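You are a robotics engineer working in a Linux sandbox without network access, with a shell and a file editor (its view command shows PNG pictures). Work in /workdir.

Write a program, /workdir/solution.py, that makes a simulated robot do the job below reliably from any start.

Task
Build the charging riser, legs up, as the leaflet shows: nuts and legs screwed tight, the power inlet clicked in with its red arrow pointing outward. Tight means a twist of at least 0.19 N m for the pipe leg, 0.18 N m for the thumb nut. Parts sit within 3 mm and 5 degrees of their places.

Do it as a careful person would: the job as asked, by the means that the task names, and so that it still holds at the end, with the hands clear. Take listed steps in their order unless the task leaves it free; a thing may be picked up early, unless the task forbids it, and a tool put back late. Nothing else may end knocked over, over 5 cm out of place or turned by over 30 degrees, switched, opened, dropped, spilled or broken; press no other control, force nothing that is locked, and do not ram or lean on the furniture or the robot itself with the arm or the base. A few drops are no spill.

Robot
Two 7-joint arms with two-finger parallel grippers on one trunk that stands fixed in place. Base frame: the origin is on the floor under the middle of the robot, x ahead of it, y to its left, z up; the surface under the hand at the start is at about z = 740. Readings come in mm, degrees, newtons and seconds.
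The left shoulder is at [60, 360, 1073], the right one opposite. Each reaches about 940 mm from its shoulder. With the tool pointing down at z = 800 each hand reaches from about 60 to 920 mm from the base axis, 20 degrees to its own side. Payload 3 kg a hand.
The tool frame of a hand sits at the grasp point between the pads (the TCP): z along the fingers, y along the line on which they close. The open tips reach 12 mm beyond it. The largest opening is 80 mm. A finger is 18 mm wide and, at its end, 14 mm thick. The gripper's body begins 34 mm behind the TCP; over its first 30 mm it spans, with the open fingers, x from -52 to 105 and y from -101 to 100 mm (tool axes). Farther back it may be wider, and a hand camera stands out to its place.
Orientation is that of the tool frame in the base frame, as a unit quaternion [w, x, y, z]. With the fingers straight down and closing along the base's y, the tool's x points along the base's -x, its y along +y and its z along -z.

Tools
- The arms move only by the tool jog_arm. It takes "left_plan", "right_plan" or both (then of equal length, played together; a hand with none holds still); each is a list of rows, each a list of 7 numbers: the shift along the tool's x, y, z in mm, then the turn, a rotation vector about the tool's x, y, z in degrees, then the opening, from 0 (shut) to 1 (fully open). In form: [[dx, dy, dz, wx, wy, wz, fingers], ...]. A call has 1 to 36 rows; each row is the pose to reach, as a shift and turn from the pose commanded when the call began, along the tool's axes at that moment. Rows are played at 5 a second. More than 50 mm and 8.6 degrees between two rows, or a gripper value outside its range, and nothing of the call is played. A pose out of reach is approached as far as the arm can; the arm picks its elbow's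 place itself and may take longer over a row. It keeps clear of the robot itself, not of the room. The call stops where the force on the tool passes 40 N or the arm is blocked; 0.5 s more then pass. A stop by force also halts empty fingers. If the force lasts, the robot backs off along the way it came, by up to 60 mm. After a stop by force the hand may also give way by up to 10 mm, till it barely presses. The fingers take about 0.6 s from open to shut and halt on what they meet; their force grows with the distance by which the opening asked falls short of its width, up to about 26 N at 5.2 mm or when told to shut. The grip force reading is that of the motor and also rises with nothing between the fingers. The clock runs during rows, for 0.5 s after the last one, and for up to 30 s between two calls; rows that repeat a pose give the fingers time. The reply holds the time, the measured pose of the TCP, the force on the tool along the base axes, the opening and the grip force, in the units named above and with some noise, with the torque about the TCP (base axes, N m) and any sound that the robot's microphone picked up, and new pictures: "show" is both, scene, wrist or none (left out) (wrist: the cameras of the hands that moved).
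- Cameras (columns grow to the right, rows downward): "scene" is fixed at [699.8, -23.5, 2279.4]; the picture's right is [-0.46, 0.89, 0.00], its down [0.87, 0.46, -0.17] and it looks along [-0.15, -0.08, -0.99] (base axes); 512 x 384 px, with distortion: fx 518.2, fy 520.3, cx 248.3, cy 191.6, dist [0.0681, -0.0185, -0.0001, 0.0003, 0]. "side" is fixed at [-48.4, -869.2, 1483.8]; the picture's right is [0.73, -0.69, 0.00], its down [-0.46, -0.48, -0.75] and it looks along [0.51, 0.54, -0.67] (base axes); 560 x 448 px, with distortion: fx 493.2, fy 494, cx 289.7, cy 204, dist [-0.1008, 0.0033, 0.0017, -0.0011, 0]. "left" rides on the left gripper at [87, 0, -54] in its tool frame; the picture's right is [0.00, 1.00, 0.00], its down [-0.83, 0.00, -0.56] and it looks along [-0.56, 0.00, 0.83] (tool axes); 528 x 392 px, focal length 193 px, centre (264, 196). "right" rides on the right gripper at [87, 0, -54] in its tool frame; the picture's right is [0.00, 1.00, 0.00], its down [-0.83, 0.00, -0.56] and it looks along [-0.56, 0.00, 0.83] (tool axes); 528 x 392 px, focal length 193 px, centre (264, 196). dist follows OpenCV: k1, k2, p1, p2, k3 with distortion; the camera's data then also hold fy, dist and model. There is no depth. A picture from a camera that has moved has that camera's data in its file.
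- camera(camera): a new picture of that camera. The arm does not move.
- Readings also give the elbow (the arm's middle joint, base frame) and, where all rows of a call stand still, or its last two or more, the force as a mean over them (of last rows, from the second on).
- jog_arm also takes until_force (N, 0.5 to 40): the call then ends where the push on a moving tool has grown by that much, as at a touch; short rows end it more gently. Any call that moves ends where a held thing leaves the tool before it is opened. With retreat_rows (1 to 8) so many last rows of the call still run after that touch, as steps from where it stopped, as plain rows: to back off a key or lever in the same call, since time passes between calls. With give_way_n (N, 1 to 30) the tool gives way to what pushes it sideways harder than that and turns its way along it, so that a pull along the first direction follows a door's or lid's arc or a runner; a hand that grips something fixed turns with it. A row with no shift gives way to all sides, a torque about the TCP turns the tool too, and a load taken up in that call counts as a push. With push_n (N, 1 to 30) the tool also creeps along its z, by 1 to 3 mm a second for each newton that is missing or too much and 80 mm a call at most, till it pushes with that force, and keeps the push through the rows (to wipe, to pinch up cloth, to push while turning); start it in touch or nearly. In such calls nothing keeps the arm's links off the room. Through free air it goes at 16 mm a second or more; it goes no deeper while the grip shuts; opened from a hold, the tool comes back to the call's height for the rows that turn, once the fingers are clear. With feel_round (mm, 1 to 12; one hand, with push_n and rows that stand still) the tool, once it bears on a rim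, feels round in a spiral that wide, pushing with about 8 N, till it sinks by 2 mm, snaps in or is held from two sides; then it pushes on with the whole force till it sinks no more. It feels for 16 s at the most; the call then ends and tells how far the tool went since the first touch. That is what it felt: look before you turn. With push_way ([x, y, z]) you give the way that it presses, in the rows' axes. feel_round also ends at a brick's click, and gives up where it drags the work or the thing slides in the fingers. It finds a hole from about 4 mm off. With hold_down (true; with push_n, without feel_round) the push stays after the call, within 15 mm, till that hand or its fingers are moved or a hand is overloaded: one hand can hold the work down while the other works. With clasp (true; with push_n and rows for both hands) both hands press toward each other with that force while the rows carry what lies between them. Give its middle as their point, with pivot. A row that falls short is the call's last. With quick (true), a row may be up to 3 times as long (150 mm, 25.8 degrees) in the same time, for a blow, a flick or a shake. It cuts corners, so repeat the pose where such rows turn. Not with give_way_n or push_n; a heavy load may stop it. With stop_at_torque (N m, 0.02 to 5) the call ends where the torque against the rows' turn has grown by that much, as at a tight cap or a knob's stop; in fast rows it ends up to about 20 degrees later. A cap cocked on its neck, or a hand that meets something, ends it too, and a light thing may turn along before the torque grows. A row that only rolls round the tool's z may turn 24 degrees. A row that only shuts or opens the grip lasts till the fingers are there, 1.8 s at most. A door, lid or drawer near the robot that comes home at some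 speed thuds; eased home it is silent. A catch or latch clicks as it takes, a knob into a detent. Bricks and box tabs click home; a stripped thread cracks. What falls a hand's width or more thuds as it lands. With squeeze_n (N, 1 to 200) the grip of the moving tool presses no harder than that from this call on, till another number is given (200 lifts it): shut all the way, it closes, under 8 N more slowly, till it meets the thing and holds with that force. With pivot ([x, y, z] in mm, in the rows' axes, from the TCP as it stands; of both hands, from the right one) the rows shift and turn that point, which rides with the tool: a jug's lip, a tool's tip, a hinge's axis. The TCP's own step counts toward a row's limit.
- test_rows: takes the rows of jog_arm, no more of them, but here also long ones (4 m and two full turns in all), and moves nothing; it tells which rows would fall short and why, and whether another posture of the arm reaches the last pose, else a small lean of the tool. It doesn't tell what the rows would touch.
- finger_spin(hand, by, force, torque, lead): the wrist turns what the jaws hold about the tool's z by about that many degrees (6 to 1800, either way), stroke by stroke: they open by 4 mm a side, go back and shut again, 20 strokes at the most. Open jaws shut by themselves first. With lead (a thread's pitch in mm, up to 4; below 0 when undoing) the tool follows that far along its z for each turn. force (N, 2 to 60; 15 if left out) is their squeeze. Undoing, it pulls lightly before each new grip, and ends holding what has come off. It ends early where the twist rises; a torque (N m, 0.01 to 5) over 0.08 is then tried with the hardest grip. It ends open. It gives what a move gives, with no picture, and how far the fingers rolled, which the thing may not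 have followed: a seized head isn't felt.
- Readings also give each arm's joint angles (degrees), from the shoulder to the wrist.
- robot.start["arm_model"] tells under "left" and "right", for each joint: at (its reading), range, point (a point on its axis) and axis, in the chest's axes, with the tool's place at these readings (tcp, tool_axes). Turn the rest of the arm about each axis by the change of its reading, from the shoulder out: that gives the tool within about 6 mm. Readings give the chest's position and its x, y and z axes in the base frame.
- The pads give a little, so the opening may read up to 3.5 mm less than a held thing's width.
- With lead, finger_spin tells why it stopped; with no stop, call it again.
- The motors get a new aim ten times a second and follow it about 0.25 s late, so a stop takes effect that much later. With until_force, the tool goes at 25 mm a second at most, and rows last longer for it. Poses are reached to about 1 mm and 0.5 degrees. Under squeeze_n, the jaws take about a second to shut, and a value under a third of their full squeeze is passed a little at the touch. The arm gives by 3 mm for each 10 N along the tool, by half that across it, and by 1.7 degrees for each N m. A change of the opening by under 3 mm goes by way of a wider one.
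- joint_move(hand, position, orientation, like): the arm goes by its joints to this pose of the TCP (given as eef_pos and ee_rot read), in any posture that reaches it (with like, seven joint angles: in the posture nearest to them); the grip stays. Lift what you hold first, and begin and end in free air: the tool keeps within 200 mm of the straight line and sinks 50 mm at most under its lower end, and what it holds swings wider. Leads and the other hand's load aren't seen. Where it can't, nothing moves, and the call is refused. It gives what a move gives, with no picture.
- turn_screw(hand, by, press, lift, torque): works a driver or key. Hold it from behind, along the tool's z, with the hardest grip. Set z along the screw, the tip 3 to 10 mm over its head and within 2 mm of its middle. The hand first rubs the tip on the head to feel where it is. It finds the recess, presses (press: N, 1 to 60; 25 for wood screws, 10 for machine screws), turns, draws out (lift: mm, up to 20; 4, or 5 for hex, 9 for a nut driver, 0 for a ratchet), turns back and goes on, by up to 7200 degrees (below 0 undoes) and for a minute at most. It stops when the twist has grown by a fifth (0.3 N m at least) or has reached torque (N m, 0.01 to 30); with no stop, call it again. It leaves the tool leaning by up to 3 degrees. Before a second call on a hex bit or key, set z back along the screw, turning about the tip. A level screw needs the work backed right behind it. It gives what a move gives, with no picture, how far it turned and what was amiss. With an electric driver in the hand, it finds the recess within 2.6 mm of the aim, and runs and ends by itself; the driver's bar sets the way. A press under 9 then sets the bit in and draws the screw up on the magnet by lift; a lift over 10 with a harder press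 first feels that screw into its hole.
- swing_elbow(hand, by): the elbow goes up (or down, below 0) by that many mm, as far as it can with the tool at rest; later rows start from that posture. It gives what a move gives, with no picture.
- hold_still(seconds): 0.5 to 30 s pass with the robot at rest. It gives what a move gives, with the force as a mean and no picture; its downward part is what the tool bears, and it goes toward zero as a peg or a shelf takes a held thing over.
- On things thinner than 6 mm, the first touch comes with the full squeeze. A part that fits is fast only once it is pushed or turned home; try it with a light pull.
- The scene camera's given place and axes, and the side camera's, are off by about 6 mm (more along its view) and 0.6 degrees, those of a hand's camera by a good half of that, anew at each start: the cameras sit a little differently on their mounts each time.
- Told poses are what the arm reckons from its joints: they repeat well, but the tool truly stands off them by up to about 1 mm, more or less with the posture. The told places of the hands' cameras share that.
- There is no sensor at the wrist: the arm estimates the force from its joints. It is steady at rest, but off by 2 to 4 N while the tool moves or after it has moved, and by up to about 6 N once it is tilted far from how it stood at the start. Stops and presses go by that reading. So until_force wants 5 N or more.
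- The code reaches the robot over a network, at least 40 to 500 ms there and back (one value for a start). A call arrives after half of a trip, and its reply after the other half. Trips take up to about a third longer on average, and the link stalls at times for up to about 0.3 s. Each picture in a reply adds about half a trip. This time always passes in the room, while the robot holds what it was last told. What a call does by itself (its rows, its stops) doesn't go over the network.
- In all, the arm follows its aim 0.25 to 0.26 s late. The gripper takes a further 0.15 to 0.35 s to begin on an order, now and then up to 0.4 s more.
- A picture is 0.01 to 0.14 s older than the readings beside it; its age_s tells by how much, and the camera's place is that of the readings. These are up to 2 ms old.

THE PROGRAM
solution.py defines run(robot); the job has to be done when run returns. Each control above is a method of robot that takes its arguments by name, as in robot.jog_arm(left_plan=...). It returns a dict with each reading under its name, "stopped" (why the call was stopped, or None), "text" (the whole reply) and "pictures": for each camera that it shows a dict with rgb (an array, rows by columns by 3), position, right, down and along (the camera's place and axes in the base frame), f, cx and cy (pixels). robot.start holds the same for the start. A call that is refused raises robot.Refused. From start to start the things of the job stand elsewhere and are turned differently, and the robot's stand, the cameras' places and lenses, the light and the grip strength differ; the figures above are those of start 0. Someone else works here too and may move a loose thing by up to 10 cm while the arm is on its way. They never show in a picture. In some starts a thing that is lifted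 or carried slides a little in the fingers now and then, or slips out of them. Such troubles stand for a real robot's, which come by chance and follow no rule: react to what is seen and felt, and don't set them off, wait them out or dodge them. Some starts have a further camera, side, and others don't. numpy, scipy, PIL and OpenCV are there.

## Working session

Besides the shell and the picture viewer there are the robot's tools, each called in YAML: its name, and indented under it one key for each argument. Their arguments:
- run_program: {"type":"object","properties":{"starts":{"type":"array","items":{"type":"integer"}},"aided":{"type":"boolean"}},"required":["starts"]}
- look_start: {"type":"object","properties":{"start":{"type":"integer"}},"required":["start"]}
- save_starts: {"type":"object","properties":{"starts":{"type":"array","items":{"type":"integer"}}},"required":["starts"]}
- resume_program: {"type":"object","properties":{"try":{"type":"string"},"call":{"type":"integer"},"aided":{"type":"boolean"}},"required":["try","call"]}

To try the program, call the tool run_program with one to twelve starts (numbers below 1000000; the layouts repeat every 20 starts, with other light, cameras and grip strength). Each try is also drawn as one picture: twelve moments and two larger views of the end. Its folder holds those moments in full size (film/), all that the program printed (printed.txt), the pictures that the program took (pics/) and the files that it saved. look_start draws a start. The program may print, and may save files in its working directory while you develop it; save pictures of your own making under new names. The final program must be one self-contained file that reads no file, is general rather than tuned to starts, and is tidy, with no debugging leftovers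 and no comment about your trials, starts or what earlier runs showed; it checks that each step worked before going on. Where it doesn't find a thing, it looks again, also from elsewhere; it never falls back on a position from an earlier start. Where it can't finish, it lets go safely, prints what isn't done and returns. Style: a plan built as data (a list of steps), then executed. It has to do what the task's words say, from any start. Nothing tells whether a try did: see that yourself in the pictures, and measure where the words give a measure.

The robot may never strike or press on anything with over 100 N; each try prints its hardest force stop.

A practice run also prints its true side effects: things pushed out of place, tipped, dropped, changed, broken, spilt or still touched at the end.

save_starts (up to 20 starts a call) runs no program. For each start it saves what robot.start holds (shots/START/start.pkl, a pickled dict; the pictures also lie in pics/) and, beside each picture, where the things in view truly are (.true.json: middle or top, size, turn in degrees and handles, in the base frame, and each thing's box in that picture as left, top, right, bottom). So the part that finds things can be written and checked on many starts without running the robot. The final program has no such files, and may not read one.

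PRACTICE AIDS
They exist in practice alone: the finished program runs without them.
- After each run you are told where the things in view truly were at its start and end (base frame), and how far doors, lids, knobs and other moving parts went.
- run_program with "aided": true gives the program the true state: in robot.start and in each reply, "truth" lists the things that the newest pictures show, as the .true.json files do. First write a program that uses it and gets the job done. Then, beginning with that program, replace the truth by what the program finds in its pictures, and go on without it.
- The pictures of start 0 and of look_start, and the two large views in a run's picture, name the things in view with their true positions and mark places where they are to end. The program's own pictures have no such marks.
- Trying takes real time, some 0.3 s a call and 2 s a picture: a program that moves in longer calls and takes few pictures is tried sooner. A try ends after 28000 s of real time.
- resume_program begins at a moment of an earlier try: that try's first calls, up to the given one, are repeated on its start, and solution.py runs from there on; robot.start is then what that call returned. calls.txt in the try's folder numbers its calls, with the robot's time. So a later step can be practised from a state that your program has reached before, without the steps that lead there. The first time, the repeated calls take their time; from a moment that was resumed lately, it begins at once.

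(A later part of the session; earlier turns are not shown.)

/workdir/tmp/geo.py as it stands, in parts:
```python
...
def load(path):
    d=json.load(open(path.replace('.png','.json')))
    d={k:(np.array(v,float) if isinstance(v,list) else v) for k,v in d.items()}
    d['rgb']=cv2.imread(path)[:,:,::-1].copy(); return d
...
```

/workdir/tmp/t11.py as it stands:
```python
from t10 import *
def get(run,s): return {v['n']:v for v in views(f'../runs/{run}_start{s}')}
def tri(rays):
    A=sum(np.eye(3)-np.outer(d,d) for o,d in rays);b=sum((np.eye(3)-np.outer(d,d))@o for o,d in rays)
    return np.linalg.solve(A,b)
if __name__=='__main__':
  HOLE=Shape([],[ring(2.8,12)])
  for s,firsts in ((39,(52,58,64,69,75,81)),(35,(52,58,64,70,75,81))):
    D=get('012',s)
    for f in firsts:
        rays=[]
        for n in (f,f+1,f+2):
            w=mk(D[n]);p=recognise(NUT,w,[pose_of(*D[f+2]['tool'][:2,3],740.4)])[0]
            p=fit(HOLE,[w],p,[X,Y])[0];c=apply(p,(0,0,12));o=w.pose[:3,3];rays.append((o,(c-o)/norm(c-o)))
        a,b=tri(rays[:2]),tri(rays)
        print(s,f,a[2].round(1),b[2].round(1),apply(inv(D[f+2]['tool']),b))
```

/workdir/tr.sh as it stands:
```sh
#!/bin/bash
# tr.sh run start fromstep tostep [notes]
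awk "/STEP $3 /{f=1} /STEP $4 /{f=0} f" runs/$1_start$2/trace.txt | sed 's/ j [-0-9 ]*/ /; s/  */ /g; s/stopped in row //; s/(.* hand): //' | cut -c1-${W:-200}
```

```bash
cd /workdir && cat src/e_bench.py && cat src/exp11.py
```

```text
# ---------------------------------------------------------------- the workbench

SEEN, SURE = 0.35, 0.5      # the least scores of a part that counts as seen, and as seen beyond doubt


@dataclass(eq=False)
class Part:
    kind: Kind
    pose: np.ndarray
    score: float = 1.0
    doubtful: bool = False      # it has to be examined before it is taken
    examined: bool = False      # its pose was found from all sides
    failed: list = field(default_factory=list)     # the grasps that were tried on it

    @property
    def middle(self):
        return apply(self.pose, self.kind.middle)

    @property
    def leans(self):
        return tilt_of(self.pose) > 14


class Relief:
    """A map of how high things stand on the table."""
    PITCH, CORNER, CELLS = 2.0, np.array([0, -1000]), (600, 1000)

    def __init__(self, table, things):
        self.heights = np.full(self.CELLS, table, np.float32)
        solids = [apply(pose, solid) for solids, pose in things for solid in solids]
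        for solid in sorted(solids, key=lambda solid: solid[:, 2].max()):
            cv2.fillConvexPoly(self.heights, cv2.convexHull(self.cells(solid)[:, ::-1]), solid[:, 2].max())
        self.widened = {0: self.heights}

    def cells(self, points):
        return ((points[:, :2] - self.CORNER) / self.PITCH).round().astype(np.int32)

    def clearances(self, points, margin=0):
        """How far each point stays above everything that lies within the margin beside it."""
        if margin not in self.widened:
            size = 2 * round(margin / self.PITCH) + 1
            self.widened[margin] = cv2.dilate(self.heights, cv2.getStructuringElement(cv2.MORPH_ELLIPSE, (size, size)))
        points = np.atleast_2d(points)
        rows, columns = np.clip(self.cells(points), 0, np.array(self.CELLS) - 1).T
        return points[:, 2] - self.widened[margin][rows, columns]

    def headroom(self, points, margin=0):
        return self.clearances(points, margin).min()

    def elbow_room(self, points):
        """The widest margin, of a few, with which the points are clear; below zero by how many of them are not."""
        for margin in (20, 12, 8, 4, 2):
            clashes = (self.clearances(points, margin) < -0.5).sum()
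            if not clashes:
                return margin
        return -(clashes + 4 * (self.clearances(points) < -0.5).sum()) / 10


def solids_of(parts):
    return [(part.kind.shape.solids, part.pose) for part in parts]


class Bench:
    """Where the board, the fixtures and the parts were last seen."""

    def __init__(self, board, views):
        self.board, self.mat, self.table = board, board, board[2, 3] - BOARD_HEIGHT
        self.loose, self.fitted = [], []
        self.on_table = list(apply(board, BOARD_SOLIDS[0]))
        rack, score = spot(RACK.marks, views, raised(board, RACK_HEIGHT - BOARD_HEIGHT), 550, range(-90, 90, 2))
        self.rack = fit(RACK, views, rack, [X, Y, RZ])[0] if score > 0.35 else None
        leaflet, score = spot(LEAFLET_OUTLINE, views, board @ pose_of(300, 0, -BOARD_HEIGHT), 135, range(-30, 31))
        self.leaflet = leaflet if score > 0.25 else None
        self.battens = None
        note("fixtures", vector_of(inv(board) @ self.rack), vector_of(inv(board) @ leaflet), score)  #DEV
        for view in views:
            self.notice(view)
        for part in self.loose:
            part.doubtful = part.score < SURE

    def seat(self, step):
        return self.board @ pose_of(*step.seat)

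    def stock(self, kind):
        return [part for part in self.loose if part.kind is kind and not part.doubtful]

    def needed(self, kind):
        return sum(step.kind is kind for step in PLAN[len(self.fitted):])

    def is_over_board(self, part):
        points = apply(inv(self.board) @ part.pose, part.kind.skin)
        return (abs(points) < BOARD_SOLIDS[0].max(0))[:, :2].all(1).any()

    def ground(self):
        """The relief of the table, the board and the rack, without their studs."""
        slabs = (BOARD_SOLIDS[:1], self.board), (RACK_SOLIDS[:1], self.rack)
        return Relief(self.table, [slab for slab in slabs if slab[1] is not None])

    def relief(self, without=None):
        fixtures = ((BOARD_SOLIDS, self.board), (MAT_SOLIDS, self.mat), (RACK_SOLIDS, self.rack),
                    (BATTEN_SOLIDS, self.battens), (LEAFLET_SOLIDS, self.leaflet))
        parts = [part for part in self.loose + self.fitted if part is not without]
        return Relief(self.table, [fixture for fixture in fixtures if fixture[1] is not None] + solids_of(parts))

    def depths_on_table(self, places):
        """How far each place lies inside the area in which the table is known to be."""
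        outline = cv2.convexHull(np.float32(self.on_table)[:, :2].copy())
        return np.array([cv2.pointPolygonTest(outline, place[:2].tolist(), True) for place in places])

    def free_spots(self, kind):
        """Places on the table with room for a part and the fingers, each with that room and its depth on the table."""
        relief, places = self.relief(), grid(range(300, 900, 16), range(-700, 700, 16), [self.table])
        room = cv2.distanceTransform(np.uint8(relief.heights < self.table + 1), cv2.DIST_L2, 5) * relief.PITCH
        spots = zip(places, room[tuple(relief.cells(places).T)] - kind.radius, self.depths_on_table(places))
        return [(place, room, depth) for place, room, depth in spots if room > 6 and depth > 0]

    def follow_board(self, view, *held):
        """Brings the board's pose up to date, as it lies loose. Tells whether it was seen."""
        view = view.without(self.fitted + list(held))

        def near(guess):
            return max((fit(BOARD, [view], guess, [X, Y, Z, RZ], reaches=reaches)
                        for reaches in ((3, 2, 1.5), (12, 8, 4, 2, 1.5))), key=lambda result: result[1])

        board, agreement = near(self.board)
        if agreement < SURE:
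            board, agreement = near(spot(BOARD.marks, [view], self.board, 120, range(-30, 31, 3))[0])
            agreement -= 0.2
        note("board", vector_of(inv(self.board) @ board), round(agreement, 2))  #DEV
        if agreement >= SURE:
            for part in self.fitted:
                part.pose = board @ inv(self.board) @ part.pose
            self.board = board
        return agreement >= SURE

    def unexplained(self, view, parts):
        """The pixels that show neither the hand, nor the leaflet, nor one of these parts."""
        mask = view.clear.copy()
        for solids, pose in solids_of(parts) + [(LEAFLET_SOLIDS, self.leaflet)] * (self.leaflet is not None):
            view.blank(mask, solids, pose)
        return mask

    def guesses(self, kind, view, ground):
        """For each patch of the picture that may be an upright part of this kind, the poses that it might have."""
        if kind is PLATE:
            for floor in (BATTEN_HEIGHT, 0):
                middle = pose_of(*view.tool[:2, 3], self.table + floor + kind.height)
                pose, _ = spot(PLATE_OUTLINE, [view], middle, 270, range(-90, 90, 2))
                yield [raised(pose, -kind.height)]
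            return
        for floor in self.table + np.array([0, RACK_HEIGHT, BOARD_HEIGHT]):
            for place in view.blobs(kind, floor)[:12]:
                if abs(ground.headroom(place)) < 2:
                    yaws = yaw_of(self.board) + np.arange(0, kind.symmetry or 1, 250 / kind.radius)
                    yield [pose_of(*place, rz=yaw) for yaw in yaws]

    def notice(self, view):
        """Records the upright loose parts that the picture shows."""
        ground = self.ground()
        unexplained = self.unexplained(view, self.fitted + [part for part in self.loose if part.examined])

        def is_new(kind, pose):
            return sample(unexplained, view.pixels(apply(pose, [[(0, 0, kind.core[0])]])))[0, 0] > 0.5

        for kind in filter(self.needed, (LEG, PLATE, FLANGE, COIL, FOAM, INLET, NUT, GLIDE)):
            sightings = [Part(kind, *recognise(kind, view, poses), doubtful=True)
                         for poses in self.guesses(kind, view, ground) if is_new(kind, poses[0])]
            for part in sorted(sightings, key=lambda part: -part.score):
                if part.score > SEEN and is_new(kind, part.pose):
                    view.blank(unexplained, kind.shape.solids, part.pose)
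                    self.record(part)

    def record(self, seen):
        """Adds a sighting to the list of loose parts, or brings the part that it shows up to date."""
        if seen.kind is PLATE and self.battens is None and seen.pose[2, 3] > self.table + 5:
            self.battens = seen.pose
        if seen.score > 0.55:
            self.on_table.append(seen.middle)
        for part in self.loose:
            if part.kind is seen.kind and norm((part.middle - seen.middle)[:2]) < 24:
                if seen.examined:
                    part.pose, part.doubtful, part.examined = seen.pose, False, True
                elif seen.score > part.score - 0.2 and not part.examined:
                    part.pose = seen.pose
                part.score = max(part.score, seen.score)
                return
        self.loose.append(seen)

    def stray_plates(self, view):
        """The places at which the plate's outline shows, whatever it has fallen on, the likeliest first."""
        view = copy.copy(view)
        view.clear = self.unexplained(view, [])
        middles = [pose_of(*view.tool[:2, 3], self.table + height) for height in (12, 28, 44)]
        spots = [spot(PLATE_OUTLINE, [view], middle, 270, range(-90, 90, 3), PLATE.shade) for middle in middles]
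        return [pose[:3, 3] for pose, score in sorted(spots, key=lambda found: -found[1]) if score > 0.25]

    def strays(self, kind, view):
        """The places of patches that have the kind's colour and outline but no explanation, the likeliest first."""
        if kind is PLATE:
            return self.stray_plates(view)
        covers = [part for part in self.loose + self.fitted if part.kind is not PLATE or kind.shade == PLATE.shade]
        unexplained = self.unexplained(view, covers)
        if kind.shade == "dark":
            off_mat, off_board = np.ones((2, *unexplained.shape), np.float32)
            view.blank(off_mat, MAT_SOLIDS, self.mat)
            view.blank(off_board, BOARD_SOLIDS[:1], self.board)
            unexplained *= np.maximum(off_mat, 1 - off_board)
        ground, patches = self.ground(), []
        for pixel, area in view.patches(kind, unexplained):
            ray = (view.on_level(pixel, self.table + height) for height in range(60, 0, -2))
            place = next(place for place in ray if ground.headroom(place) < 18)
            area *= (apply(inv(view.pose), place)[2] / view.focus) ** 2
            if 0.5 < area / kind.size / kind.radius < 9 and self.depths_on_table([place])[0] > -160:
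                poses = [pose_of(*place) @ attitude for tilt in kind.tilts for attitude in kind.attitudes(tilt)]
                patches.append((max(view.match(kind.shape, pose, 12)[0] for pose in poses), place))
        note("strays", *[(round(float(a), 2), b.round()) for a, b in patches])  #DEV
        return [place for likeness, place in sorted(patches, key=lambda patch: -patch[0]) if likeness > 0.45]

    def make_out(self, kind, views, place):
        """The part that the pictures show at the place, set level if it nearly is."""
        pose, score = identify(kind, views, place)
        if np.radians(min(tilt_of(pose), lean_of(pose))) * kind.size < 2.2:
            middle, yaw = apply(pose, kind.middle), yaw_of(pose if kind.symmetry else self.board)
            pose = pose_of(*middle, rz=yaw) @ pose_of(rx=180 * (tilt_of(pose) > 90)) @ pose_of(*-kind.middle)
            pose, _ = fit(kind.shape, views, pose, level_axes(kind, pose) + [Z])
        elif not kind.symmetry:
            pose = pose @ pose_of(rz=np.degrees(np.arctan2(pose[2, 1], pose[2, 0])))    # its y becomes level
        note("examined", kind.name, apply(pose, kind.middle), "tilt %.0f score %.2f" % (tilt_of(pose), score))  #DEV
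        sunk = max(0, self.table - apply(pose, kind.corners)[:, 2].min())
        return Part(kind, raised(pose, sunk), score, examined=True)

    def examine(self, kind, views, place):
        """Settles whether a part of this kind lies at the place, and how."""
        if views:
            seen = self.make_out(kind, views, place)
            others = self.fitted + [part for part in self.loose if part.kind is not kind and not part.doubtful]
            alike = Relief(self.table, solids_of(part for part in others if part.kind.shade == kind.shade))
            if seen.score > SEEN and alike.headroom(seen.middle) > -3:
                self.record(seen)
        self.loose = [part for part in self.loose
                      if not (part.doubtful and part.kind is kind and norm(part.middle - place) < 15)]

    def take_seated(self, step):
        """Strikes a part off the loose ones if it has fallen into the step's seat, and tells whether one has."""
        for part in self.stock(step.kind):
            pose = inv(self.seat(step)) @ part.pose
            askew = max(abs(wrapped(yaw_of(pose), step.kind.symmetry or 1)), tilt_of(pose))
            highest = step.entry if step.slots else step.rest + 3.5
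            if norm(apply(pose, step.kind.middle)[:2]) < 4 and pose[2, 3] < highest and askew < 12:
                self.loose.remove(part)
                return True
        return False


_play = Arm.play
COUNT = [None]
def play(self, poses, jaws=None, **options):
    if self.load and COUNT[0] is not None and not options:
        k = COUNT[0]
        COUNT[0] -= len(poses)
        if k < len(poses):
            COUNT[0], self.load = None, None
            poses = poses[:k + 3]
            _play(self, poses, [0] * k + [self.opening + 10] * (len(poses) - k))
            note("DROP", vector_of(self.pose @ FINGERS_DOWN))
            raise Trouble("dropped on purpose")
    return _play(self, poses, jaws, **options)
Arm.play = play
_print = print
def run(robot):
    global print
    A = Assembler(robot)
    A.survey()
    b = A.bench
    print = lambda *a, **k: _print(*a, **k) if k else None
    rng = np.random.default_rng(int(abs(A.arms[0].camera.table_colour.sum()) * 100))
    out = []
    for n, step in enumerate(PLAN):
        note("STEP", n, step.kind.name, step.seat)
        k = COUNT[0] = 23 if n == 5 else int(rng.integers(2, 19)) if rng.random() < (0.3 if n < 4 else 0.45) else None
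        c = NCALL[0]
        try:
            A.carry_out(step)
            if k: out.append(f"{n}/{k}:{NCALL[0] - c}")
        except Exception as e:
            import traceback; traceback.print_exc(file=TRACE); TRACE.flush()
            out.append(f"{n}/{k}:STUCK {e}")
            break
    _print(*out, A.flaws)
    A.withdraw()
```

```bash
cd /workdir && echo 32; W=220 ./tr.sh 025 32 14 15 | head -90
```

```text
32
## STEP 14 pipe leg (52, 160, 5.5)
## grasp pipe leg left [632.35 279.28 779.37 -21.8 37.12 58.13] hold [99.85] 36 44.7 False 81.1
645 1323.7 l jog n=12 625.8 280.8 932.0 y61.5 t41.2 F 1 1 0 tw0.10 o44.6 
646 1324.7 l jog n=2 632.5 279.2 889.6 y61.2 t40.9 F 0 -1 1 tw-0.02 o44.6 
647 view 164 look_at
## look pipe leg 110 [ 0.09 -1.19 -0.39 -0.53 -0. -0.12] 0.68
648 1326.2 l jog n=2 632.5 279.3 889.6 y60.6 t40.9 F 1 0 0 tw0.19 o44.6 
649 1327.4 l jog n=3 631.8 279.5 824.4 y60.5 t41.1 F 0 1 2 tw0.27 o44.6 
650 view 165 look_at
## look pipe leg 45 [ 0.01 0.15 -0.06 0.08 0. 0.02] 0.61
## height [-2.56 0.07 -0.11 0.04 0. 0.01] 0.88
651 1328.4 l jog n=1 640.5 292.8 798.7 y60.5 t41.2 F 0 0 2 tw0.22 o44.6 
652 1331.3 l jog n=11 until=8 631.9 279.4 779.1 y60.5 t41.1 F 2 1 2 tw0.27 o44.6 
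653 1333.0 l jog n=1 631.9 279.4 779.0 y60.7 t41.2 F 2 2 1 tw0.27 o26.2 
654 view 166 pick_up
## gripped [ 0.51 0.09 -0.05 0.15 -0.12 0.13] 0.67 seen 0.4
655 1334.4 l jog n=3 632.1 279.5 809.8 y60.4 t41.0 F 0 0 -4 tw-0.01 o26.2 
656 1337.9 l jog n=12 585.1 384.8 891.0 y2.3 t31.1 F 1 0 -1 tw0.06 o36.0 
## DROP [585.1 384.8 891. -29.68 -9.16 0. ]
## TROUBLE dropped on purpose
657 1339.5 l jog n=5 584.4 383.7 931.1 y2.4 t31.0 F 0 -2 -1 tw-0.10 o36.0 
658 1345.3 l jog n=25 584.1 383.4 950.5 y-177.2 t0.4 F 1 0 1 tw0.01 o79.7 
659 view 167 look_from
## strays (0.7, array([594., 357., 777.]))
## examine pipe leg [593.76 356.99 776.67]
660 1347.5 l jog n=2 593.7 356.8 950.9 y179.7 t0.3 F 0 -1 -1 tw0.07 o79.7 
661 1348.5 l jog n=2 593.4 356.9 936.5 y179.8 t0.3 F -1 1 1 tw0.13 o79.7 
662 view 168 look_from
663 1351.8 l jog n=12 593.3 357.3 936.6 y-90.2 t0.2 F 0 -2 -2 tw0.01 o79.7 
664 view 169 look_from
665 1355.0 l jog n=12 593.5 357.2 937.0 y0.0 t0.3 F 1 0 1 tw0.06 o79.7 
666 view 170 look_from
667 1358.2 l jog n=12 593.5 357.2 936.6 y89.8 t0.2 F -1 -1 2 tw0.01 o79.7 
668 view 171 look_from
## identify t90 15.3 0.73; t90 15.2 0.72; t68 5.3 0.23; [590.72 355.22 773.69]
## examined pipe leg [590.72 355.22 773.69] tilt 90 score 0.73
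## grasp pipe leg left [ 565.86 321.43 777.86 52.08 26.34 -117.57] hold [99.46] 42 44.7 False 88.6
669 1377.7 l jog n=28 566.1 321.2 936.6 y-126.8 t47.9 F -1 0 0 tw-0.08 o44.9 
670 1378.9 l jog n=3 566.2 321.7 887.5 y-126.6 t47.9 F -1 0 1 tw0.20 o44.9 
671 view 172 look_at
## look pipe leg 110 [-0. -0.56 0.3 0.02 -0. 0. ] 0.83
672 1380.3 l jog n=2 566.1 320.9 887.5 y-126.6 t47.9 F -1 -1 -1 tw0.14 o44.9 
673 1381.6 l jog n=3 566.3 320.7 822.7 y-126.3 t47.7 F -1 -1 -2 tw0.05 o44.9 
674 view 173 look_at
## look pipe leg 45 [ 0. 0.42 -0.34 0.06 -0. 0. ] 0.75
## height [-1.11 -0.09 0.19 0.02 -0. 0. ] 0.94
675 1382.6 l jog n=1 554.5 306.1 795.2 y-126.3 t47.7 F 1 0 0 tw-0.01 o44.9 
676 1385.4 l jog n=11 until=8 566.2 321.8 777.8 y-126.2 t47.6 F 0 -1 0 tw0.22 o44.9 
677 1387.1 l jog n=1 566.2 321.3 777.7 y-126.3 t47.7 F 0 -2 0 tw0.13 o26.2 
678 view 174 pick_up
## gripped [ 0.08 0.01 -0.15 0.08 0.11 0.09] 0.71 seen 0.1
679 1388.5 l jog n=3 566.2 321.7 807.4 y-126.3 t47.5 F -1 1 -5 tw0.07 o26.2 
680 1395.8 l jog n=36 556.8 423.0 887.7 y14.6 t32.1 F -1 0 -2 tw-0.17 o26.2 left hand out of reach, approached as far as the arm can: row 30 (row 30: joint 5, 7 at its end (1 is at the shoulder); short by 5.0 mm and 9.0 
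## TROUBLE the left arm fell short
681 1397.4 l jog n=5 557.4 423.0 927.7 y14.3 t31.9 F -1 -1 -4 tw0.08 o26.2 
682 1398.8 l swi by=300 557.4 423.0 927.7 y14.3 t31.9 F -1 0 -4 tw0.08 o26.2 left hand out of reach, approached as far as the arm can: row 1
683 1399.8 l jog n=5 556.3 421.7 983.5 y14.6 t32.3 F 0 1 -4 tw0.23 o26.2 left hand out of reach, approached as far as the arm can: row 2 (row 2: joint 5, 6 at its end (1 is at the shoulder); short by 21.0 mm and 1.0 degr
684 1400.9 l jog n=14 555.8 420.5 992.9 y15.1 t32.7 F -1 -1 -3 tw-0.08 o26.2 left hand out of reach, approached as far as the arm can: row 1 (row 1: joint 5, 6 at its end (1 is at the shoulder); short by 24.0 mm and 1.0 
## TROUBLE the left arm fell short
685 1401.9 l jog n=5 555.4 419.2 1000.5 y15.0 t33.0 F 0 0 -4 tw0.11 o26.2 left hand out of reach, approached as far as the arm can: row 2 (row 2: joint 5, 6 at its end (1 is at the shoulder); short by 12.0 mm and 1.0 deg
686 1403.0 l swi by=300 555.4 419.5 1000.7 y15.0 t33.0 F 0 0 -4 tw0.15 o26.2 left hand out of reach, approached as far as the arm can: row 1
687 1403.8 l jog n=3 554.6 419.0 1008.5 y15.4 t33.6 F -1 -1 -4 tw0.24 o26.2 left hand out of reach, approached as far as the arm can: row 1 (row 1: joint 5, 6 at its end (1 is at the shoulder); short by 32.0 mm and 1.0 d
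688 1404.9 l jog n=12 554.0 417.7 1013.1 y15.7 t33.9 F 1 -1 -4 tw-0.01 o26.2 left hand out of reach, approached as far as the arm can: row 1 (row 1: joint 5, 6 at its end (1 is at the shoulder); short by 31.0 mm and 0.0 
## TROUBLE the left arm fell short
689 1405.9 l jog n=5 553.5 416.2 1021.6 y15.9 t34.3 F 0 2 -3 tw-0.08 o26.2 left hand out of reach, approached as far as the arm can: row 2 (row 2: joint 5, 6 at its end (1 is at the shoulder); short by 12.0 mm and 1.0 de
690 1407.0 l swi by=300 553.4 416.3 1021.5 y15.8 t34.2 F 0 2 -2 tw-0.05 o26.2 left hand out of reach, approached as far as the arm can: row 1
691 1407.8 l jog n=3 552.4 416.2 1028.8 y16.2 t35.1 F 0 1 -4 tw0.11 o26.2 left hand out of reach, approached as far as the arm can: row 1 (row 1: joint 5, 6 at its end (1 is at the shoulder); short by 22.0 mm and 1.0 deg
692 1408.8 l jog n=12 552.0 415.0 1036.1 y16.8 t35.5 F 0 -1 -2 tw0.03 o26.2 left hand out of reach, approached as far as the arm can: row 1 (row 1: joint 5, 6 at its end (1 is at the shoulder); short by 19.0 mm and 1.0 d
## TROUBLE the left arm fell short
693 1409.9 l jog n=5 551.3 413.7 1044.1 y16.9 t35.9 F 1 1 -3 tw-0.02 o26.2 left hand out of reach, approached as far as the arm can: row 2 (row 2: joint 5, 6 at its end (1 is at the shoulder); short by 12.0 mm and 1.0 de
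694 1411.0 l swi by=300 551.3 413.7 1044.1 y16.9 t35.9 F 1 1 -3 tw0.03 o26.2 left hand out of reach, approached as far as the arm can: row 1
695 1411.9 l jog n=3 550.7 413.2 1050.7 y17.3 t36.2 F -1 -1 -1 tw0.00 o26.2 left hand out of reach, approached as far as the arm can: row 1 (row 1: joint 5, 6 at its end (1 is at the shoulder); short by 19.0 mm and 1.0 d
696 1412.9 l jog n=12 550.6 412.8 1055.1 y17.5 t36.6 F -1 0 -3 tw0.02 o26.2 left hand out of reach, approached as far as the arm can: row 1 (row 1: joint 5, 6 at its end (1 is at the shoulder); short by 39.0 mm and 0.0 d
## TROUBLE the left arm fell short
697 1413.9 l jog n=5 550.4 411.5 1062.6 y17.9 t37.4 F 1 0 -3 tw0.04 o26.2 left hand out of reach, approached as far as the arm can: row 2 (row 2: joint 5, 6 at its end (1 is at the shoulder); short by 12.0 mm and 1.0 deg
698 1415.0 l swi by=300 550.4 411.7 1062.6 y17.9 t37.4 F 1 0 -3 tw0.01 o26.2 left hand out of reach, approached as far as the arm can: row 1
699 1415.9 l jog n=3 550.2 411.0 1069.1 y18.0 t38.0 F 2 0 -4 tw-0.04 o26.2 left hand out of reach, approached as far as the arm can: row 1 (row 1: joint 5, 6 at its end (1 is at the shoulder); short by 19.0 mm and 1.0 de
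700 1416.9 l jog n=12 549.1 409.8 1073.6 y18.6 t38.2 F -1 1 -4 tw-0.04 o26.2 left hand out of reach, approached as far as the arm can: row 1 (row 1: joint 5, 6 at its end (1 is at the shoulder); short by 39.0 mm and 0.0 
## TROUBLE the left arm fell short
701 1417.7 l jog n=5 549.7 409.5 1077.2 y18.6 t38.2 F -1 2 -5 tw0.04 o26.2 left hand out of reach, approached as far as the arm can: row 1 (row 1: joint 5, 6 at its end (1 is at the shoulder); short by 6.0 mm and 0.0 deg
702 1418.8 l swi by=300 549.6 409.4 1077.0 y18.6 t38.2 F -1 1 -5 tw0.07 o26.2 left hand out of reach, approached as far as the arm can: row 1
703 1419.7 l jog n=3 548.7 408.5 1083.5 y19.1 t38.9 F 0 1 -4 tw0.14 o26.2 left hand out of reach, approached as far as the arm can: row 1 (row 1: joint 5, 6 at its end (1 is at the shoulder); short by 19.0 mm and 1.0 deg
704 1420.8 l jog n=12 548.6 408.3 1087.3 y19.2 t39.4 F 0 1 -2 tw-0.05 o26.2 left hand out of reach, approached as far as the arm can: row 1 (row 1: joint 5, 6 at its end (1 is at the shoulder); short by 40.0 mm and 0.0 d
## TROUBLE the left arm fell short
705 1421.6 l jog n=5 549.1 408.2 1091.2 y19.2 t39.4 F 0 1 -4 tw0.17 o26.2 left hand out of reach, approached as far as the arm can: row 1 (row 1: joint 5, 6 at its end (1 is at the shoulder); short by 6.0 mm and 0.0 degr
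706 1422.7 l swi by=300 549.0 408.0 1091.1 y19.2 t39.4 F 0 0 -4 tw0.18 o26.2 left hand out of reach, approached as far as the arm can: row 1
707 1423.6 l jog n=3 547.7 406.9 1093.6 y19.3 t39.9 F 0 -1 -3 tw0.00 o26.2 left hand out of reach, approached as far as the arm can: row 1 (row 1: joint 5, 6 at its end (1 is at the shoulder); short by 23.0 mm and 0.0 de
708 1424.6 l jog n=13 548.2 406.9 1095.8 y19.2 t39.8 F 0 -2 -3 tw0.12 o26.2 left hand out of reach, approached as far as the arm can: row 1 (row 1: joint 5, 6 at its end (1 is at the shoulder); short by 22.0 mm and 0.0 d
## TROUBLE the left arm fell short
709 1425.4 l jog n=5 547.0 407.2 1098.2 y19.8 t40.3 F -1 -1 -4 tw0.12 o26.2 left hand out of reach, approached as far as the arm can: row 1 (row 1: joint 5, 6 at its end (1 is at the shoulder); short by 8.0 mm and 0.0 de
```

```bash
cd /workdir && echo 36; W=220 ./tr.sh 025 36 7 8 | head -100
```

```text
36
## STEP 7 thumb nut (0, 82, 5)
## grasp thumb nut right [353.75 261.77 756.94 0. -0. 84.36] hold [15.5] 0 45.5 True 28.1
496 1241.9 l jog n=24 398.2 589.4 1051.7 y0.1 t0.0 F -2 -1 -1 tw-0.10 o79.9 
497 1243.6 r swi by=300 400.6 -590.0 1050.2 y-0.1 t0.3 F -1 0 0 tw0.03 o80.1 right hand out of reach, approached as far as the arm can: row 1
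498 1248.6 r jog n=20 355.9 262.3 1047.2 y84.3 t0.3 F -2 -1 1 tw0.03 o46.1 
499 1250.7 r jog n=6 355.6 261.1 864.6 y84.3 t0.3 F -2 0 2 tw0.04 o46.1 
500 view 134 look_at
## look thumb nut 110 [-0.02 0. 0. 0. 0. -0. ] 0.69
501 1252.9 r jog n=2 355.7 261.0 864.8 y88.1 t0.3 F -2 1 1 tw0.07 o46.1 
502 1254.3 r jog n=3 355.0 261.3 800.2 y88.1 t0.3 F 0 0 0 tw0.04 o46.1 
503 view 135 look_at
## look thumb nut 45 [ 0.15 -0.33 0. 0. 0. -0. ] 0.71
## height [-0.03 0.22 -0.11 0. 0. -0. ] 0.77
504 1256.0 r jog n=1 355.4 261.5 781.2 y88.1 t0.3 F -2 0 0 tw0.05 o46.1 
505 1258.9 r jog n=10 until=8 355.5 261.1 755.2 y88.1 t0.3 F -1 0 1 tw0.14 o46.1 
506 1260.8 r jog n=1 355.4 261.3 755.4 y88.1 t0.1 F -2 -1 1 tw0.07 o27.5 
507 view 136 pick_up
## gripped [-0.43 0.02 -1.54 0.08 -0.08 0. ] 0.9 seen -0.3
508 1262.8 r jog n=3 355.3 261.7 785.4 y88.1 t0.1 F -1 -1 -1 tw-0.08 o27.5 
509 1265.2 r jog n=7 482.7 106.2 822.1 y88.2 t0.3 F -1 0 2 tw-0.02 o37.6 
## DROP [482.7 106.2 822.1 0.25 -0.13 88.22]
## TROUBLE dropped on purpose
510 1267.0 r jog n=5 483.2 106.2 861.8 y88.1 t0.1 F -1 0 -1 tw-0.01 o37.6 
511 1272.2 r jog n=21 483.9 106.2 951.0 y-132.4 t0.4 F -1 1 0 tw0.03 o79.6 
512 view 137 look_from
## strays (0.3, array([427., 306., 779.]))
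513 1275.1 r swi by=300 484.1 106.1 950.8 y-132.5 t0.3 F -2 1 0 tw0.08 o79.6 right hand out of reach, approached as far as the arm can: row 1
514 1278.4 r jog n=12 484.0 106.3 950.8 y137.9 t0.1 F -1 -1 0 tw0.01 o79.6 
515 view 138 look_from
## strays (0.46, array([644., 279., 779.])) (0.4, array([573., 286., 779.]))
## examine thumb nut [644.33 279.21 779.44]
516 1283.3 r jog n=12 631.9 263.3 950.3 y-132.5 t19.8 F -2 -2 3 tw0.15 o79.6 
517 1285.0 r jog n=4 631.1 263.3 843.3 y-132.4 t19.9 F -2 0 1 tw0.09 o79.6 
518 view 139 look_from
519 1288.8 r jog n=12 631.5 263.8 843.7 y137.5 t19.9 F -2 0 1 tw0.08 o79.6 
520 1290.0 r jog n=2 631.3 263.8 835.7 y137.6 t19.9 F -1 -1 1 tw0.03 o79.6 
521 view 140 look_from
522 1294.3 r jog n=14 631.1 264.2 844.1 y47.4 t20.0 F -1 -1 0 tw0.11 o79.6 
523 view 141 look_from
524 1298.5 r jog n=14 631.1 264.1 845.7 y-42.7 t20.1 F -1 -1 1 tw0.12 o79.6 
525 1299.7 r jog n=2 630.5 263.6 836.2 y-42.6 t20.0 F -1 -2 1 tw0.10 o79.6 
526 view 142 look_from
## identify t60 2.8 0.11; t170 2.6 0.09; t117 2.4 0.09; [658.34 294.66 760.13]
## examined thumb nut [658.34 294.66 760.13] tilt 60 score 0.11
527 1318.9 r jog n=17 483.4 106.1 951.0 y47.6 t0.3 F 0 0 1 tw-0.03 o79.6 
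528 view 143 look_from
## strays (0.89, array([423., 164., 759.])) (0.41, array([421., 302., 779.])) (0.45, array([493., 294., 779.])) (0.42, array([565., 288., 779.]))
## examine thumb nut [422.59 163.94 759.44]
529 1326.3 r jog n=24 422.8 163.3 951.0 y-124.6 t0.2 F 0 -1 1 tw-0.00 o79.6 
530 1328.0 r jog n=4 422.8 164.1 819.8 y-124.7 t0.1 F 0 1 0 tw-0.03 o79.6 
531 view 144 look_from
532 1331.8 r jog n=12 423.3 163.6 819.7 y145.2 t0.2 F -2 0 1 tw0.03 o79.6 
533 view 145 look_from
534 1335.6 r jog n=12 422.6 163.7 819.8 y55.5 t0.3 F -1 0 0 tw0.05 o79.6 
535 view 146 look_from
536 1339.4 r jog n=12 422.9 163.9 819.4 y-34.7 t0.1 F -1 0 1 tw-0.03 o79.6 
537 view 147 look_from
## identify t179 12.6 0.46; t3 10.3 0.40; t40 5.2 0.21; [412.61 160.68 753.24]
## examined thumb nut [412.61 160.67 753.26] tilt 180 score 0.46
## grasp thumb nut right [ 410.05 160.08 759.44 26.13 3. -164.96] hold [1.42] 162 45.5 False 224.7
538 1363.3 r jog n=32 410.2 160.2 868.8 y-166.8 t18.1 F -1 1 1 tw-0.03 o45.6 
539 view 148 look_at
## look thumb nut 110 [-0.29 0.14 0. 0. -0. 0. ] 0.46
540 1365.3 r jog n=2 410.3 160.1 868.8 y-166.8 t18.1 F -1 0 1 tw-0.01 o45.6 
541 1366.8 r jog n=3 409.8 159.9 804.5 y-166.8 t18.1 F -1 -1 1 tw-0.05 o45.6 
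542 view 149 look_at
## look thumb nut 45 [ 0.33 -0.41 0. 0. -0. 0. ] 0.39
## height [-1.45 0.58 2.97 0. -0. 0. ] 0.64
543 1368.4 r jog n=1 402.8 158.2 783.8 y-166.9 t18.1 F -1 -1 2 tw-0.00 o45.6 
544 1371.4 r jog n=11 until=8 410.6 160.2 759.8 y-166.9 t18.1 F -2 0 2 tw0.06 o45.6 
545 1372.8 r jog n=1 410.8 160.3 759.8 y-166.9 t18.0 F -2 0 4 tw-0.02 o26.9 
546 view 150 pick_up
## gripped [-0.75 -0.01 0.13 0.19 -0.05 0.06] 0.49 seen 0.1
547 1374.8 r jog n=3 410.6 160.0 788.9 y-166.8 t18.1 F -1 -1 0 tw0.02 o26.9 
548 1382.6 r jog n=31 436.5 -275.7 812.3 y-1.8 t27.0 F -2 1 0 tw0.14 o26.9 right hand out of reach, approached as far as the arm can: row 23 (row 23: joint 5, 7 at its end (1 is at the shoulder); short by 16.0 mm and 6.0
## TROUBLE the right arm fell short
549 1384.5 r jog n=5 436.0 -276.2 851.9 y-1.9 t27.0 F -1 0 0 tw0.01 o26.9 
550 1386.0 r swi by=300 435.9 -276.2 851.8 y-1.7 t27.0 F -1 0 0 tw0.05 o26.9 right hand out of reach, approached as far as the arm can: row 1
551 1388.0 r jog n=5 435.4 -275.8 993.5 y-1.8 t27.1 F -2 -2 1 tw0.09 o26.9 
552 1389.7 r jog n=9 435.5 -275.7 993.6 y-1.8 t27.1 F -2 -2 1 tw0.06 o26.9 right hand out of reach, approached as far as the arm can: row 1 (row 1: joint 5, 6 at its end (1 is at the shoulder); short by 22.0 mm and 8.0 d
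## TROUBLE the right arm fell short
553 1390.7 r jog n=5 435.6 -275.7 994.4 y-1.8 t27.1 F -2 -2 1 tw0.06 o26.9 right hand out of reach, approached as far as the arm can: row 1 (row 1: joint 5, 6 at its end (1 is at the shoulder); short by 9.0 mm and 0.0 de
554 1392.0 r swi by=300 435.5 -275.6 994.3 y-1.8 t27.1 F -2 -2 1 tw0.09 o26.9 right hand out of reach, approached as far as the arm can: row 1
555 1393.1 r jog n=3 435.5 -275.6 994.3 y-1.8 t27.1 F -2 -2 1 tw0.08 o26.9 right hand out of reach, approached as far as the arm can: row 1 (row 1: joint 5, 6 at its end (1 is at the shoulder); short by 25.0 mm and 0.0 d
556 1394.8 r jog n=12 435.4 -275.7 995.1 y-1.8 t27.1 F -3 -2 1 tw0.09 o26.9 right hand out of reach, approached as far as the arm can: row 1 (row 1: joint 5, 6 at its end (1 is at the shoulder); short by 24.0 mm and 0.0 
## TROUBLE the right arm fell short
557 1395.9 r jog n=5 435.6 -275.4 995.9 y-1.9 t27.6 F -2 -2 2 tw0.05 o26.9 right hand out of reach, approached as far as the arm can: row 1 (row 1: joint 5, 6 at its end (1 is at the shoulder); short by 9.0 mm and 0.0 de
558 1397.2 r swi by=300 435.6 -275.3 995.8 y-1.9 t27.6 F -2 -2 2 tw0.04 o26.9 right hand out of reach, approached as far as the arm can: row 1
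559 1398.3 r jog n=3 435.6 -275.3 996.8 y-1.9 t27.6 F -2 -2 1 tw-0.01 o26.9 right hand out of reach, approached as far as the arm can: row 1 (row 1: joint 5, 6 at its end (1 is at the shoulder); short by 24.0 mm and 0.0 
560 1400.0 r jog n=12 435.5 -275.2 996.7 y-1.9 t27.6 F -3 -2 1 tw-0.03 o26.9 right hand out of reach, approached as far as the arm can: row 1 (row 1: joint 5, 6 at its end (1 is at the shoulder); short by 25.0 mm and 0.0
## TROUBLE the right arm fell short
561 1401.0 r jog n=5 435.6 -275.0 997.6 y-1.9 t27.6 F -3 -2 1 tw0.01 o26.9 right hand out of reach, approached as far as the arm can: row 1 (row 1: joint 5, 6 at its end (1 is at the shoulder); short by 9.0 mm and 0.0 de
562 1402.3 r swi by=300 435.5 -275.2 997.5 y-1.9 t27.6 F -2 -2 1 tw0.04 o26.9 right hand out of reach, approached as far as the arm can: row 1
563 1403.4 r jog n=3 435.5 -275.2 997.5 y-1.9 t27.6 F -3 -2 1 tw0.06 o26.9 right hand out of reach, approached as far as the arm can: row 1 (row 1: joint 5, 6 at its end (1 is at the shoulder); short by 24.0 mm and 0.0 d
564 1405.1 r jog n=12 435.5 -275.3 999.1 y-1.9 t27.6 F -3 -2 0 tw0.04 o26.9 right hand out of reach, approached as far as the arm can: row 1 (row 1: joint 5, 6 at its end (1 is at the shoulder); short by 24.0 mm and 0.0 
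## TROUBLE the right arm fell short
565 1406.1 r jog n=5 435.3 -274.3 999.7 y-2.4 t27.8 F -3 -2 1 tw0.11 o26.9 right hand out of reach, approached as far as the arm can: row 1 (row 1: joint 5, 6 at its end (1 is at the shoulder); short by 9.0 mm and 0.0 de
566 1407.4 r swi by=300 435.3 -274.2 999.7 y-2.4 t27.8 F -3 -2 1 tw0.08 o26.9 right hand out of reach, approached as far as the arm can: row 1
567 1408.5 r jog n=3 435.0 -274.3 1000.5 y-2.5 t27.9 F -3 -2 1 tw0.12 o26.9 right hand out of reach, approached as far as the arm can: row 1 (row 1: joint 5, 6 at its end (1 is at the shoulder); short by 24.0 mm and 0.0 
568 1410.2 r jog n=12 435.0 -274.2 1000.4 y-2.4 t27.9 F -3 -2 1 tw0.12 o26.9 right hand out of reach, approached as far as the arm can: row 1 (row 1: joint 5, 6 at its end (1 is at the shoulder); short by 25.0 mm and 0.0
```

```bash
cd /workdir && grep -E "^(679|680|681|682|683|684) " runs/025_start32/trace.txt | cut -c1-400; echo; grep -E "^(547|548|549|550|551|552) " runs/025_start36/trace.txt | cut -c1-400; sed -n 680,690p runs/025_start32/calls.txt | cut -c1-400; cat src/dev.py; grep -h " joi " runs/02[3-5]_start*/trace.txt | cut -c1-200 | head -30
```

```text
679 1388.5 l jog n=3 566.2 321.7 807.4 y-126.3 t47.5 F -1 1 -5 tw0.07 o26.2 j 30 25 -18 135 -88 36 -30
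680 1395.8 l jog n=36 556.8 423.0 887.7 y14.6 t32.1 F -1 0 -2 tw-0.17 o26.2 j -60 32 43 117 -163 -22 -210 left hand out of reach, approached as far as the arm can: row 30 (row 30: joint 5, 7 at its end (1 is at the shoulder); short by 5.0 mm and 9.0 degrees)
681 1397.4 l jog n=5 557.4 423.0 927.7 y14.3 t31.9 F -1 -1 -4 tw0.08 o26.2 j -60 27 44 116 -161 -27 -208
682 1398.8 l swi by=300 557.4 423.0 927.7 y14.3 t31.9 F -1 0 -4 tw0.08 o26.2 j -60 27 44 116 -161 -27 -208 left hand out of reach, approached as far as the arm can: row 1
683 1399.8 l jog n=5 556.3 421.7 983.5 y14.6 t32.3 F 0 1 -4 tw0.23 o26.2 j -66 22 51 115 -163 -33 -203 left hand out of reach, approached as far as the arm can: row 2 (row 2: joint 5, 6 at its end (1 is at the shoulder); short by 21.0 mm and 1.0 degrees)
684 1400.9 l jog n=14 555.8 420.5 992.9 y15.1 t32.7 F -1 -1 -3 tw-0.08 o26.2 j -67 20 52 115 -162 -33 -203 left hand out of reach, approached as far as the arm can: row 1 (row 1: joint 5, 6 at its end (1 is at the shoulder); short by 24.0 mm and 1.0 degrees)

547 1374.8 r jog n=3 410.6 160.0 788.9 y-166.8 t18.1 F -1 -1 0 tw0.02 o26.9 j 64 36 -9 116 -28 17 -109
548 1382.6 r jog n=31 436.5 -275.7 812.3 y-1.8 t27.0 F -2 1 0 tw0.14 o26.9 j -51 32 47 138 -165 -8 -207 right hand out of reach, approached as far as the arm can: row 23 (row 23: joint 5, 7 at its end (1 is at the shoulder); short by 16.0 mm and 6.0 degrees)
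549 1384.5 r jog n=5 436.0 -276.2 851.9 y-1.9 t27.0 F -1 0 0 tw0.01 o26.9 j -56 26 53 139 -163 -13 -206
550 1386.0 r swi by=300 435.9 -276.2 851.8 y-1.7 t27.0 F -1 0 0 tw0.05 o26.9 j -56 26 53 139 -163 -13 -206 right hand out of reach, approached as far as the arm can: row 1
551 1388.0 r jog n=5 435.4 -275.8 993.5 y-1.8 t27.1 F -2 -2 1 tw0.09 o26.9 j -101 14 103 135 -164 -33 -194
552 1389.7 r jog n=9 435.5 -275.7 993.6 y-1.8 t27.1 F -2 -2 1 tw0.06 o26.9 j -102 14 103 135 -164 -33 -194 right hand out of reach, approached as far as the arm can: row 1 (row 1: joint 5, 6 at its end (1 is at the shoulder); short by 22.0 mm and 8.0 degrees)
680 1395.8 s jog_arm
681 1397.4 s jog_arm
682 1398.8 s swing_elbow
683 1399.8 s jog_arm
684 1400.9 s jog_arm
685 1401.9 s jog_arm
686 1403.0 s swing_elbow
687 1403.8 s jog_arm
688 1404.9 s jog_arm
689 1405.9 s jog_arm
690 1407.0 s swing_elbow


import pickle, time, sys
np.set_printoptions(precision=2, suppress=True, linewidth=220)
TRACE = open("trace.txt", "w")
VIEWS = open("views.pkl", "wb")
NCALL = [0, 0]
def note(*a):
    print("##", *a, file=TRACE, flush=True)
def trace_call(arm, control, arguments, reply):
    NCALL[0] += 1
    extra = [l.replace("the commanded pose now lies on the row's line, as far along as the tool got", "").replace("the force on the tool changed by as much as was asked", "TOUCH").replace("the commanded pose is now the measured one", "") for l in reply["text"].split("\n") if not l.startswith(("left_", "right_", "chest", "time_s", "left joints", "right joints", "stops so far"))]
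    args = {("n" if k.endswith("plan") else k): (len(v) if k.endswith("plan") else v) for k, v in arguments.items() if k not in ("position", "orientation", "like", "hand", "camera")}
    e = vector_of(arm.pose @ inv(FINGERS_DOWN))
    print(NCALL[0], reply["time_s"], arm.side[0], control[:3], " ".join(f"{k[:5]}={v}" for k, v in args.items()), *e[:3].round(1), "y%.1f t%.1f" % (yaw_of(arm.pose @ inv(FINGERS_DOWN)), 180 - tilt_of(arm.pose)), "F", *arm.force.round().astype(int), "tw%.2f" % arm.twist, "o%.1f" % arm.opening, "j", *arm.joints.round().astype(int), *extra, file=TRACE, flush=True)
def log_view(arm, reply):
    NCALL[0] += 1
    picture, truth = reply["pictures"][arm.side], reply.get("truth")
    why = sys._getframe(2).f_code.co_name
    print(NCALL[0], "view", NCALL[1], why, file=TRACE, flush=True)
    pickle.dump(dict(n=NCALL[1], call=NCALL[0], why=why, side=arm.side, picture=picture, truth=truth, mount=arm.camera.mount, colour=arm.camera.table_colour, tool=arm.pose, opening=arm.opening, load=arm.load and (arm.load.kind.name, arm.load.pose)), VIEWS); VIEWS.flush()
    NCALL[1] += 1
def resumed(robot):
    for side in ("left", "right"):
        robot.start.setdefault("pictures", {})[side] = robot.camera(camera=side)["pictures"][side]
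    if "arm_model" not in robot.start:
        robot.start["arm_model"] = {'left': {'at': [29.81, -5.07, 4.46, 128.45, 0.5, 56.62, 34.01], 'range': [[-164.0, 164.0], [-99.0, 99.0], [-164.0, 164.0], [6.0, 174.0], [-164.0, 164.0], [-33.0, 179.0], [-209.0, 119.0]], 'point': [[60.0, 360.0, 0.0], [60.0, 360.0, 0.0], [35.8, 373.9, 314.8], [103.7, 327.6, 322.0], [406.7, 122.4, 179.5], [406.7, 122.4, 179.5], [479.7, 73.2, 72.5]], 'axis': [[0.0, 0.0, -1.0], [0.4971, 0.8677, 0.0], [0.0766, -0.0439, -0.9961], [0.5629, 0.8265, 0.0069], [-0.6922, 0.4668, 0.5505], [0.5589, 0.8292, -0.0004], [0.0005, 0.0001, 1.0]], 'slides': [False, False, False, False, False, False, False], 'tcp': [479.6, 73.2, -27.5], 'tool_axes': [[-1.0, -0.0005, 0.0005], [-0.0005, 1.0, -0.0001], [-0.0005, -0.0001, -1.0]]}, 'right': {'at': [-12.02, -8.19, 0.67, 136.19, 0.12, 51.94, -11.37], 'range': [[-164.0, 164.0], [-99.0, 99.0], [-164.0, 164.0], [6.0, 174.0], [-164.0, 164.0], [-33.0, 179.0], [-209.0, 119.0]], 'point': [[60.0, -360.0, 0.0], [60.0, -360.0, 0.0], [16.0, -350.6, 312.8], [96.1, -366.7, 324.5], [442.5, -436.5, 153.1], [442.5, -436.5, 153.1], [528.8, -454.0, 46.2]], 'axis': [[0.0, 0.0, 1.0], [0.2082, 0.9781, 0.0], [-0.1393, 0.0296, 0.9898], [0.1968, 0.9804, -0.0017], [0.7724, -0.1561, -0.6157], [0.1981, 0.9802, 0.0], [0.001, -0.0002, -1.0]], 'slides': [False, False, False, False, False, False, False], 'tcp': [528.9, -454.0, -53.8], 'tool_axes': [[-1.0, 0.001, -0.001], [0.001, 1.0, -0.0002], [0.001, -0.0002, -1.0]]}}
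```

```bash
cd /workdir && python - <<'E'
import pickle
s=pickle.load(open('shots/0/start.pkl','rb'))
for side in ('left','right'):
    m=s['arm_model'][side]
    print(side, m['range'])
E
cat tmp/lib.py tmp/bench.py
```

```text
left [[-164.0, 164.0], [-99.0, 99.0], [-164.0, 164.0], [6.0, 174.0], [-164.0, 164.0], [-33.0, 179.0], [-209.0, 119.0]]
right [[-164.0, 164.0], [-99.0, 99.0], [-164.0, 164.0], [6.0, 174.0], [-164.0, 164.0], [-33.0, 179.0], [-209.0, 119.0]]
import sys,pickle,glob,json,time
exec(''.join(open('/workdir/src/'+f).read() for f in ('a_geometry.py','b_kit.py','c_vision.py','d_arm.py','e_bench.py','f_work.py')))
VERBOSE=[0]
def note(*a):
    if VERBOSE[0]: print('##',*a)
def trace_call(*a): pass
def log_view(*a): pass
KINDS={k.name:k for k in (COIL,FOAM,INLET,PLATE,NUT,FLANGE,LEG,GLIDE)}
from mont import mont
np.set_printoptions(precision=2,suppress=True,linewidth=200)
CAM=np.eye(4);CAM[:3,:3]=Rotation.from_matrix(np.array([[0,1,0],[-.8272,0,-.5619],[-.5619,0,.8272]]).T).as_matrix();CAM[:3,3]=86.8,0,-53.2
def newcam():
    c=Camera.__new__(Camera);c.mount=CAM.copy();c.table_colour=np.float32([140,108,85]);return c
def mkview(p,cam,opening,tool=None):
    if tool is None: tool=pose_from(p['position'],[p['right'],p['down'],p['along']])@inv(CAM)
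    v=View(p,cam,tool,opening);v.raw=p['rgb'];return v
def startviews(s):
    d=pickle.load(open(f'/workdir/shots/{s}/start.pkl','rb'))
    return [mkview(d['pictures'][k],newcam(),80) for k in ('left','right')]
def crop(v,shape,pose,S=360,text='',reach=1.5):
    P,uv,n=v.contour(shape,pose);sh=v.shows(uv);u=uv[sh] if sh.sum()>3 else uv.clip(0,500)
    c=(u.min(0)+u.max(0))/2;k=S/((u.max(0)-u.min(0)).max()*1.25+14)
    M=np.array([[k,0,S/2-k*c[0]],[0,k,S/2-k*c[1]]])
    im=cv2.warpAffine(v.raw,M,(S,S),flags=cv2.INTER_CUBIC)[:,:,::-1].copy()
    e=v.edges(shape,pose,reach)[1]
    for q in e@M[:,:2].T+M[:,2]: cv2.circle(im,(int(round(q[0])),int(round(q[1]))),1,(0,255,0),-1)
    for q in uv[sh]@M[:,:2].T+M[:,2]: cv2.circle(im,(int(round(q[0])),int(round(q[1]))),1,(0,0,255),-1)
    cv2.putText(im,text,(2,14),0,.5,(255,0,255),1)
    return im
from t11 import *
import re
def bench(run,s,D=None):
    if run=='008':
        from t3 import load8
        o=load8(s);return Bench(o['right'][0],o['left'][1]+o['right'][1])
    if D is None:
        D={}
        for v in views(f'../runs/{run}_start{s}'):
            D[v['n']]=v
            if v['n']>17: break
    l=[l for l in open(f'../runs/{run}_start{s}/trace.txt') if 'calibrated' in l][-1]
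    return Bench(pose_of(*map(float,re.search(r'\[(.*?)\]',l).group(1).split())),[mk(D[n]) for n in (6,7,8,9,14,15,16,17)])
def assembler(run,s,D=None):
    class R: start=pickle.load(open(f'../shots/{s%20}/start.pkl','rb'))
    A=Assembler(R);A.bench=bench(run,s,D);return A
def tag(g): return '%s%s%s%s:%d'%(g.arm.side[0],'' if g.direct else '*','L%d/%d'%(lean_of(g.tool)+.5,lean_of(g.hold)+.5) if lean_of(g.tool)+lean_of(g.hold)>1 else '','b%.0f'%b if (b:=norm(g.hold[:3,3]-(0,0,g.part.kind.hub))-g.part.kind.grip+g.part.kind.hub)>1 else '',g.cost)
def plan(A,st,out):
    b=A.bench
    for _ in range(5):
        g=A.choose_grasp(st);A.arms.sort(key=lambda a:a is not g.arm);b.loose.remove(g.part);out.append(tag(g))
        if g.direct: break
        arm=g.arm;arm.pose=arm.aim=raised(g.tool,30);arm.load=Part(st.kind,inv(g.hold));arm.opening=width_between(st.kind,g.hold)-1;A.taken_from=g.part.pose
        t=A.resting_place(st)@most_upright(arm.load,arm.opening);arm.load=None
        out[-1]+='>(%d,%d,t%d,f%d)'%(t[0,3],t[1,3],tilt_of(t)+.5,apply(t,st.kind.corners)[:,2].min()-b.table+.5)
        if tilt_of(t)<35: t=pose_of(*t[:2,3],b.table,rz=yaw_of(t))
        else:
            ax=np.cross((0,0,1),t[:3,2]);ax/=norm(ax);t[:3,:3]=pose_of(0,0,0,*ax*((70 if st.kind is GLIDE else 90)-tilt_of(t)))[:3,:3]@t[:3,:3]
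            t=raised(t,b.table-apply(t,st.kind.corners)[:,2].min())
            if not st.kind.symmetry: t=t@pose_of(rz=np.degrees(np.arctan2(t[2,1],t[2,0])))
        b.loose.append(Part(st.kind,t))
    b.fitted.append(Part(st.kind,b.seat(st)))
if __name__=='__main__':
  for a in sys.argv[1:]:
    run,s=a.split(':');s=int(s);A=assembler(run,s);out=[];t=time.time();b=A.bench
    print(s,'doubts',[(p.kind.name,round(float(p.score),2)) for p in b.loose if p.doubtful],[len(b.stock(k)) for k in KINDS.values()])
    for st in PLAN:
        if not b.stock(st.kind): out.append('NONE');b.fitted.append(Part(st.kind,b.seat(st)));continue
        try: plan(A,st,out)
        except Trouble as e: out.append(str(e))
    print('    ',*out,'%.1fs'%(time.time()-t),flush=True)
```

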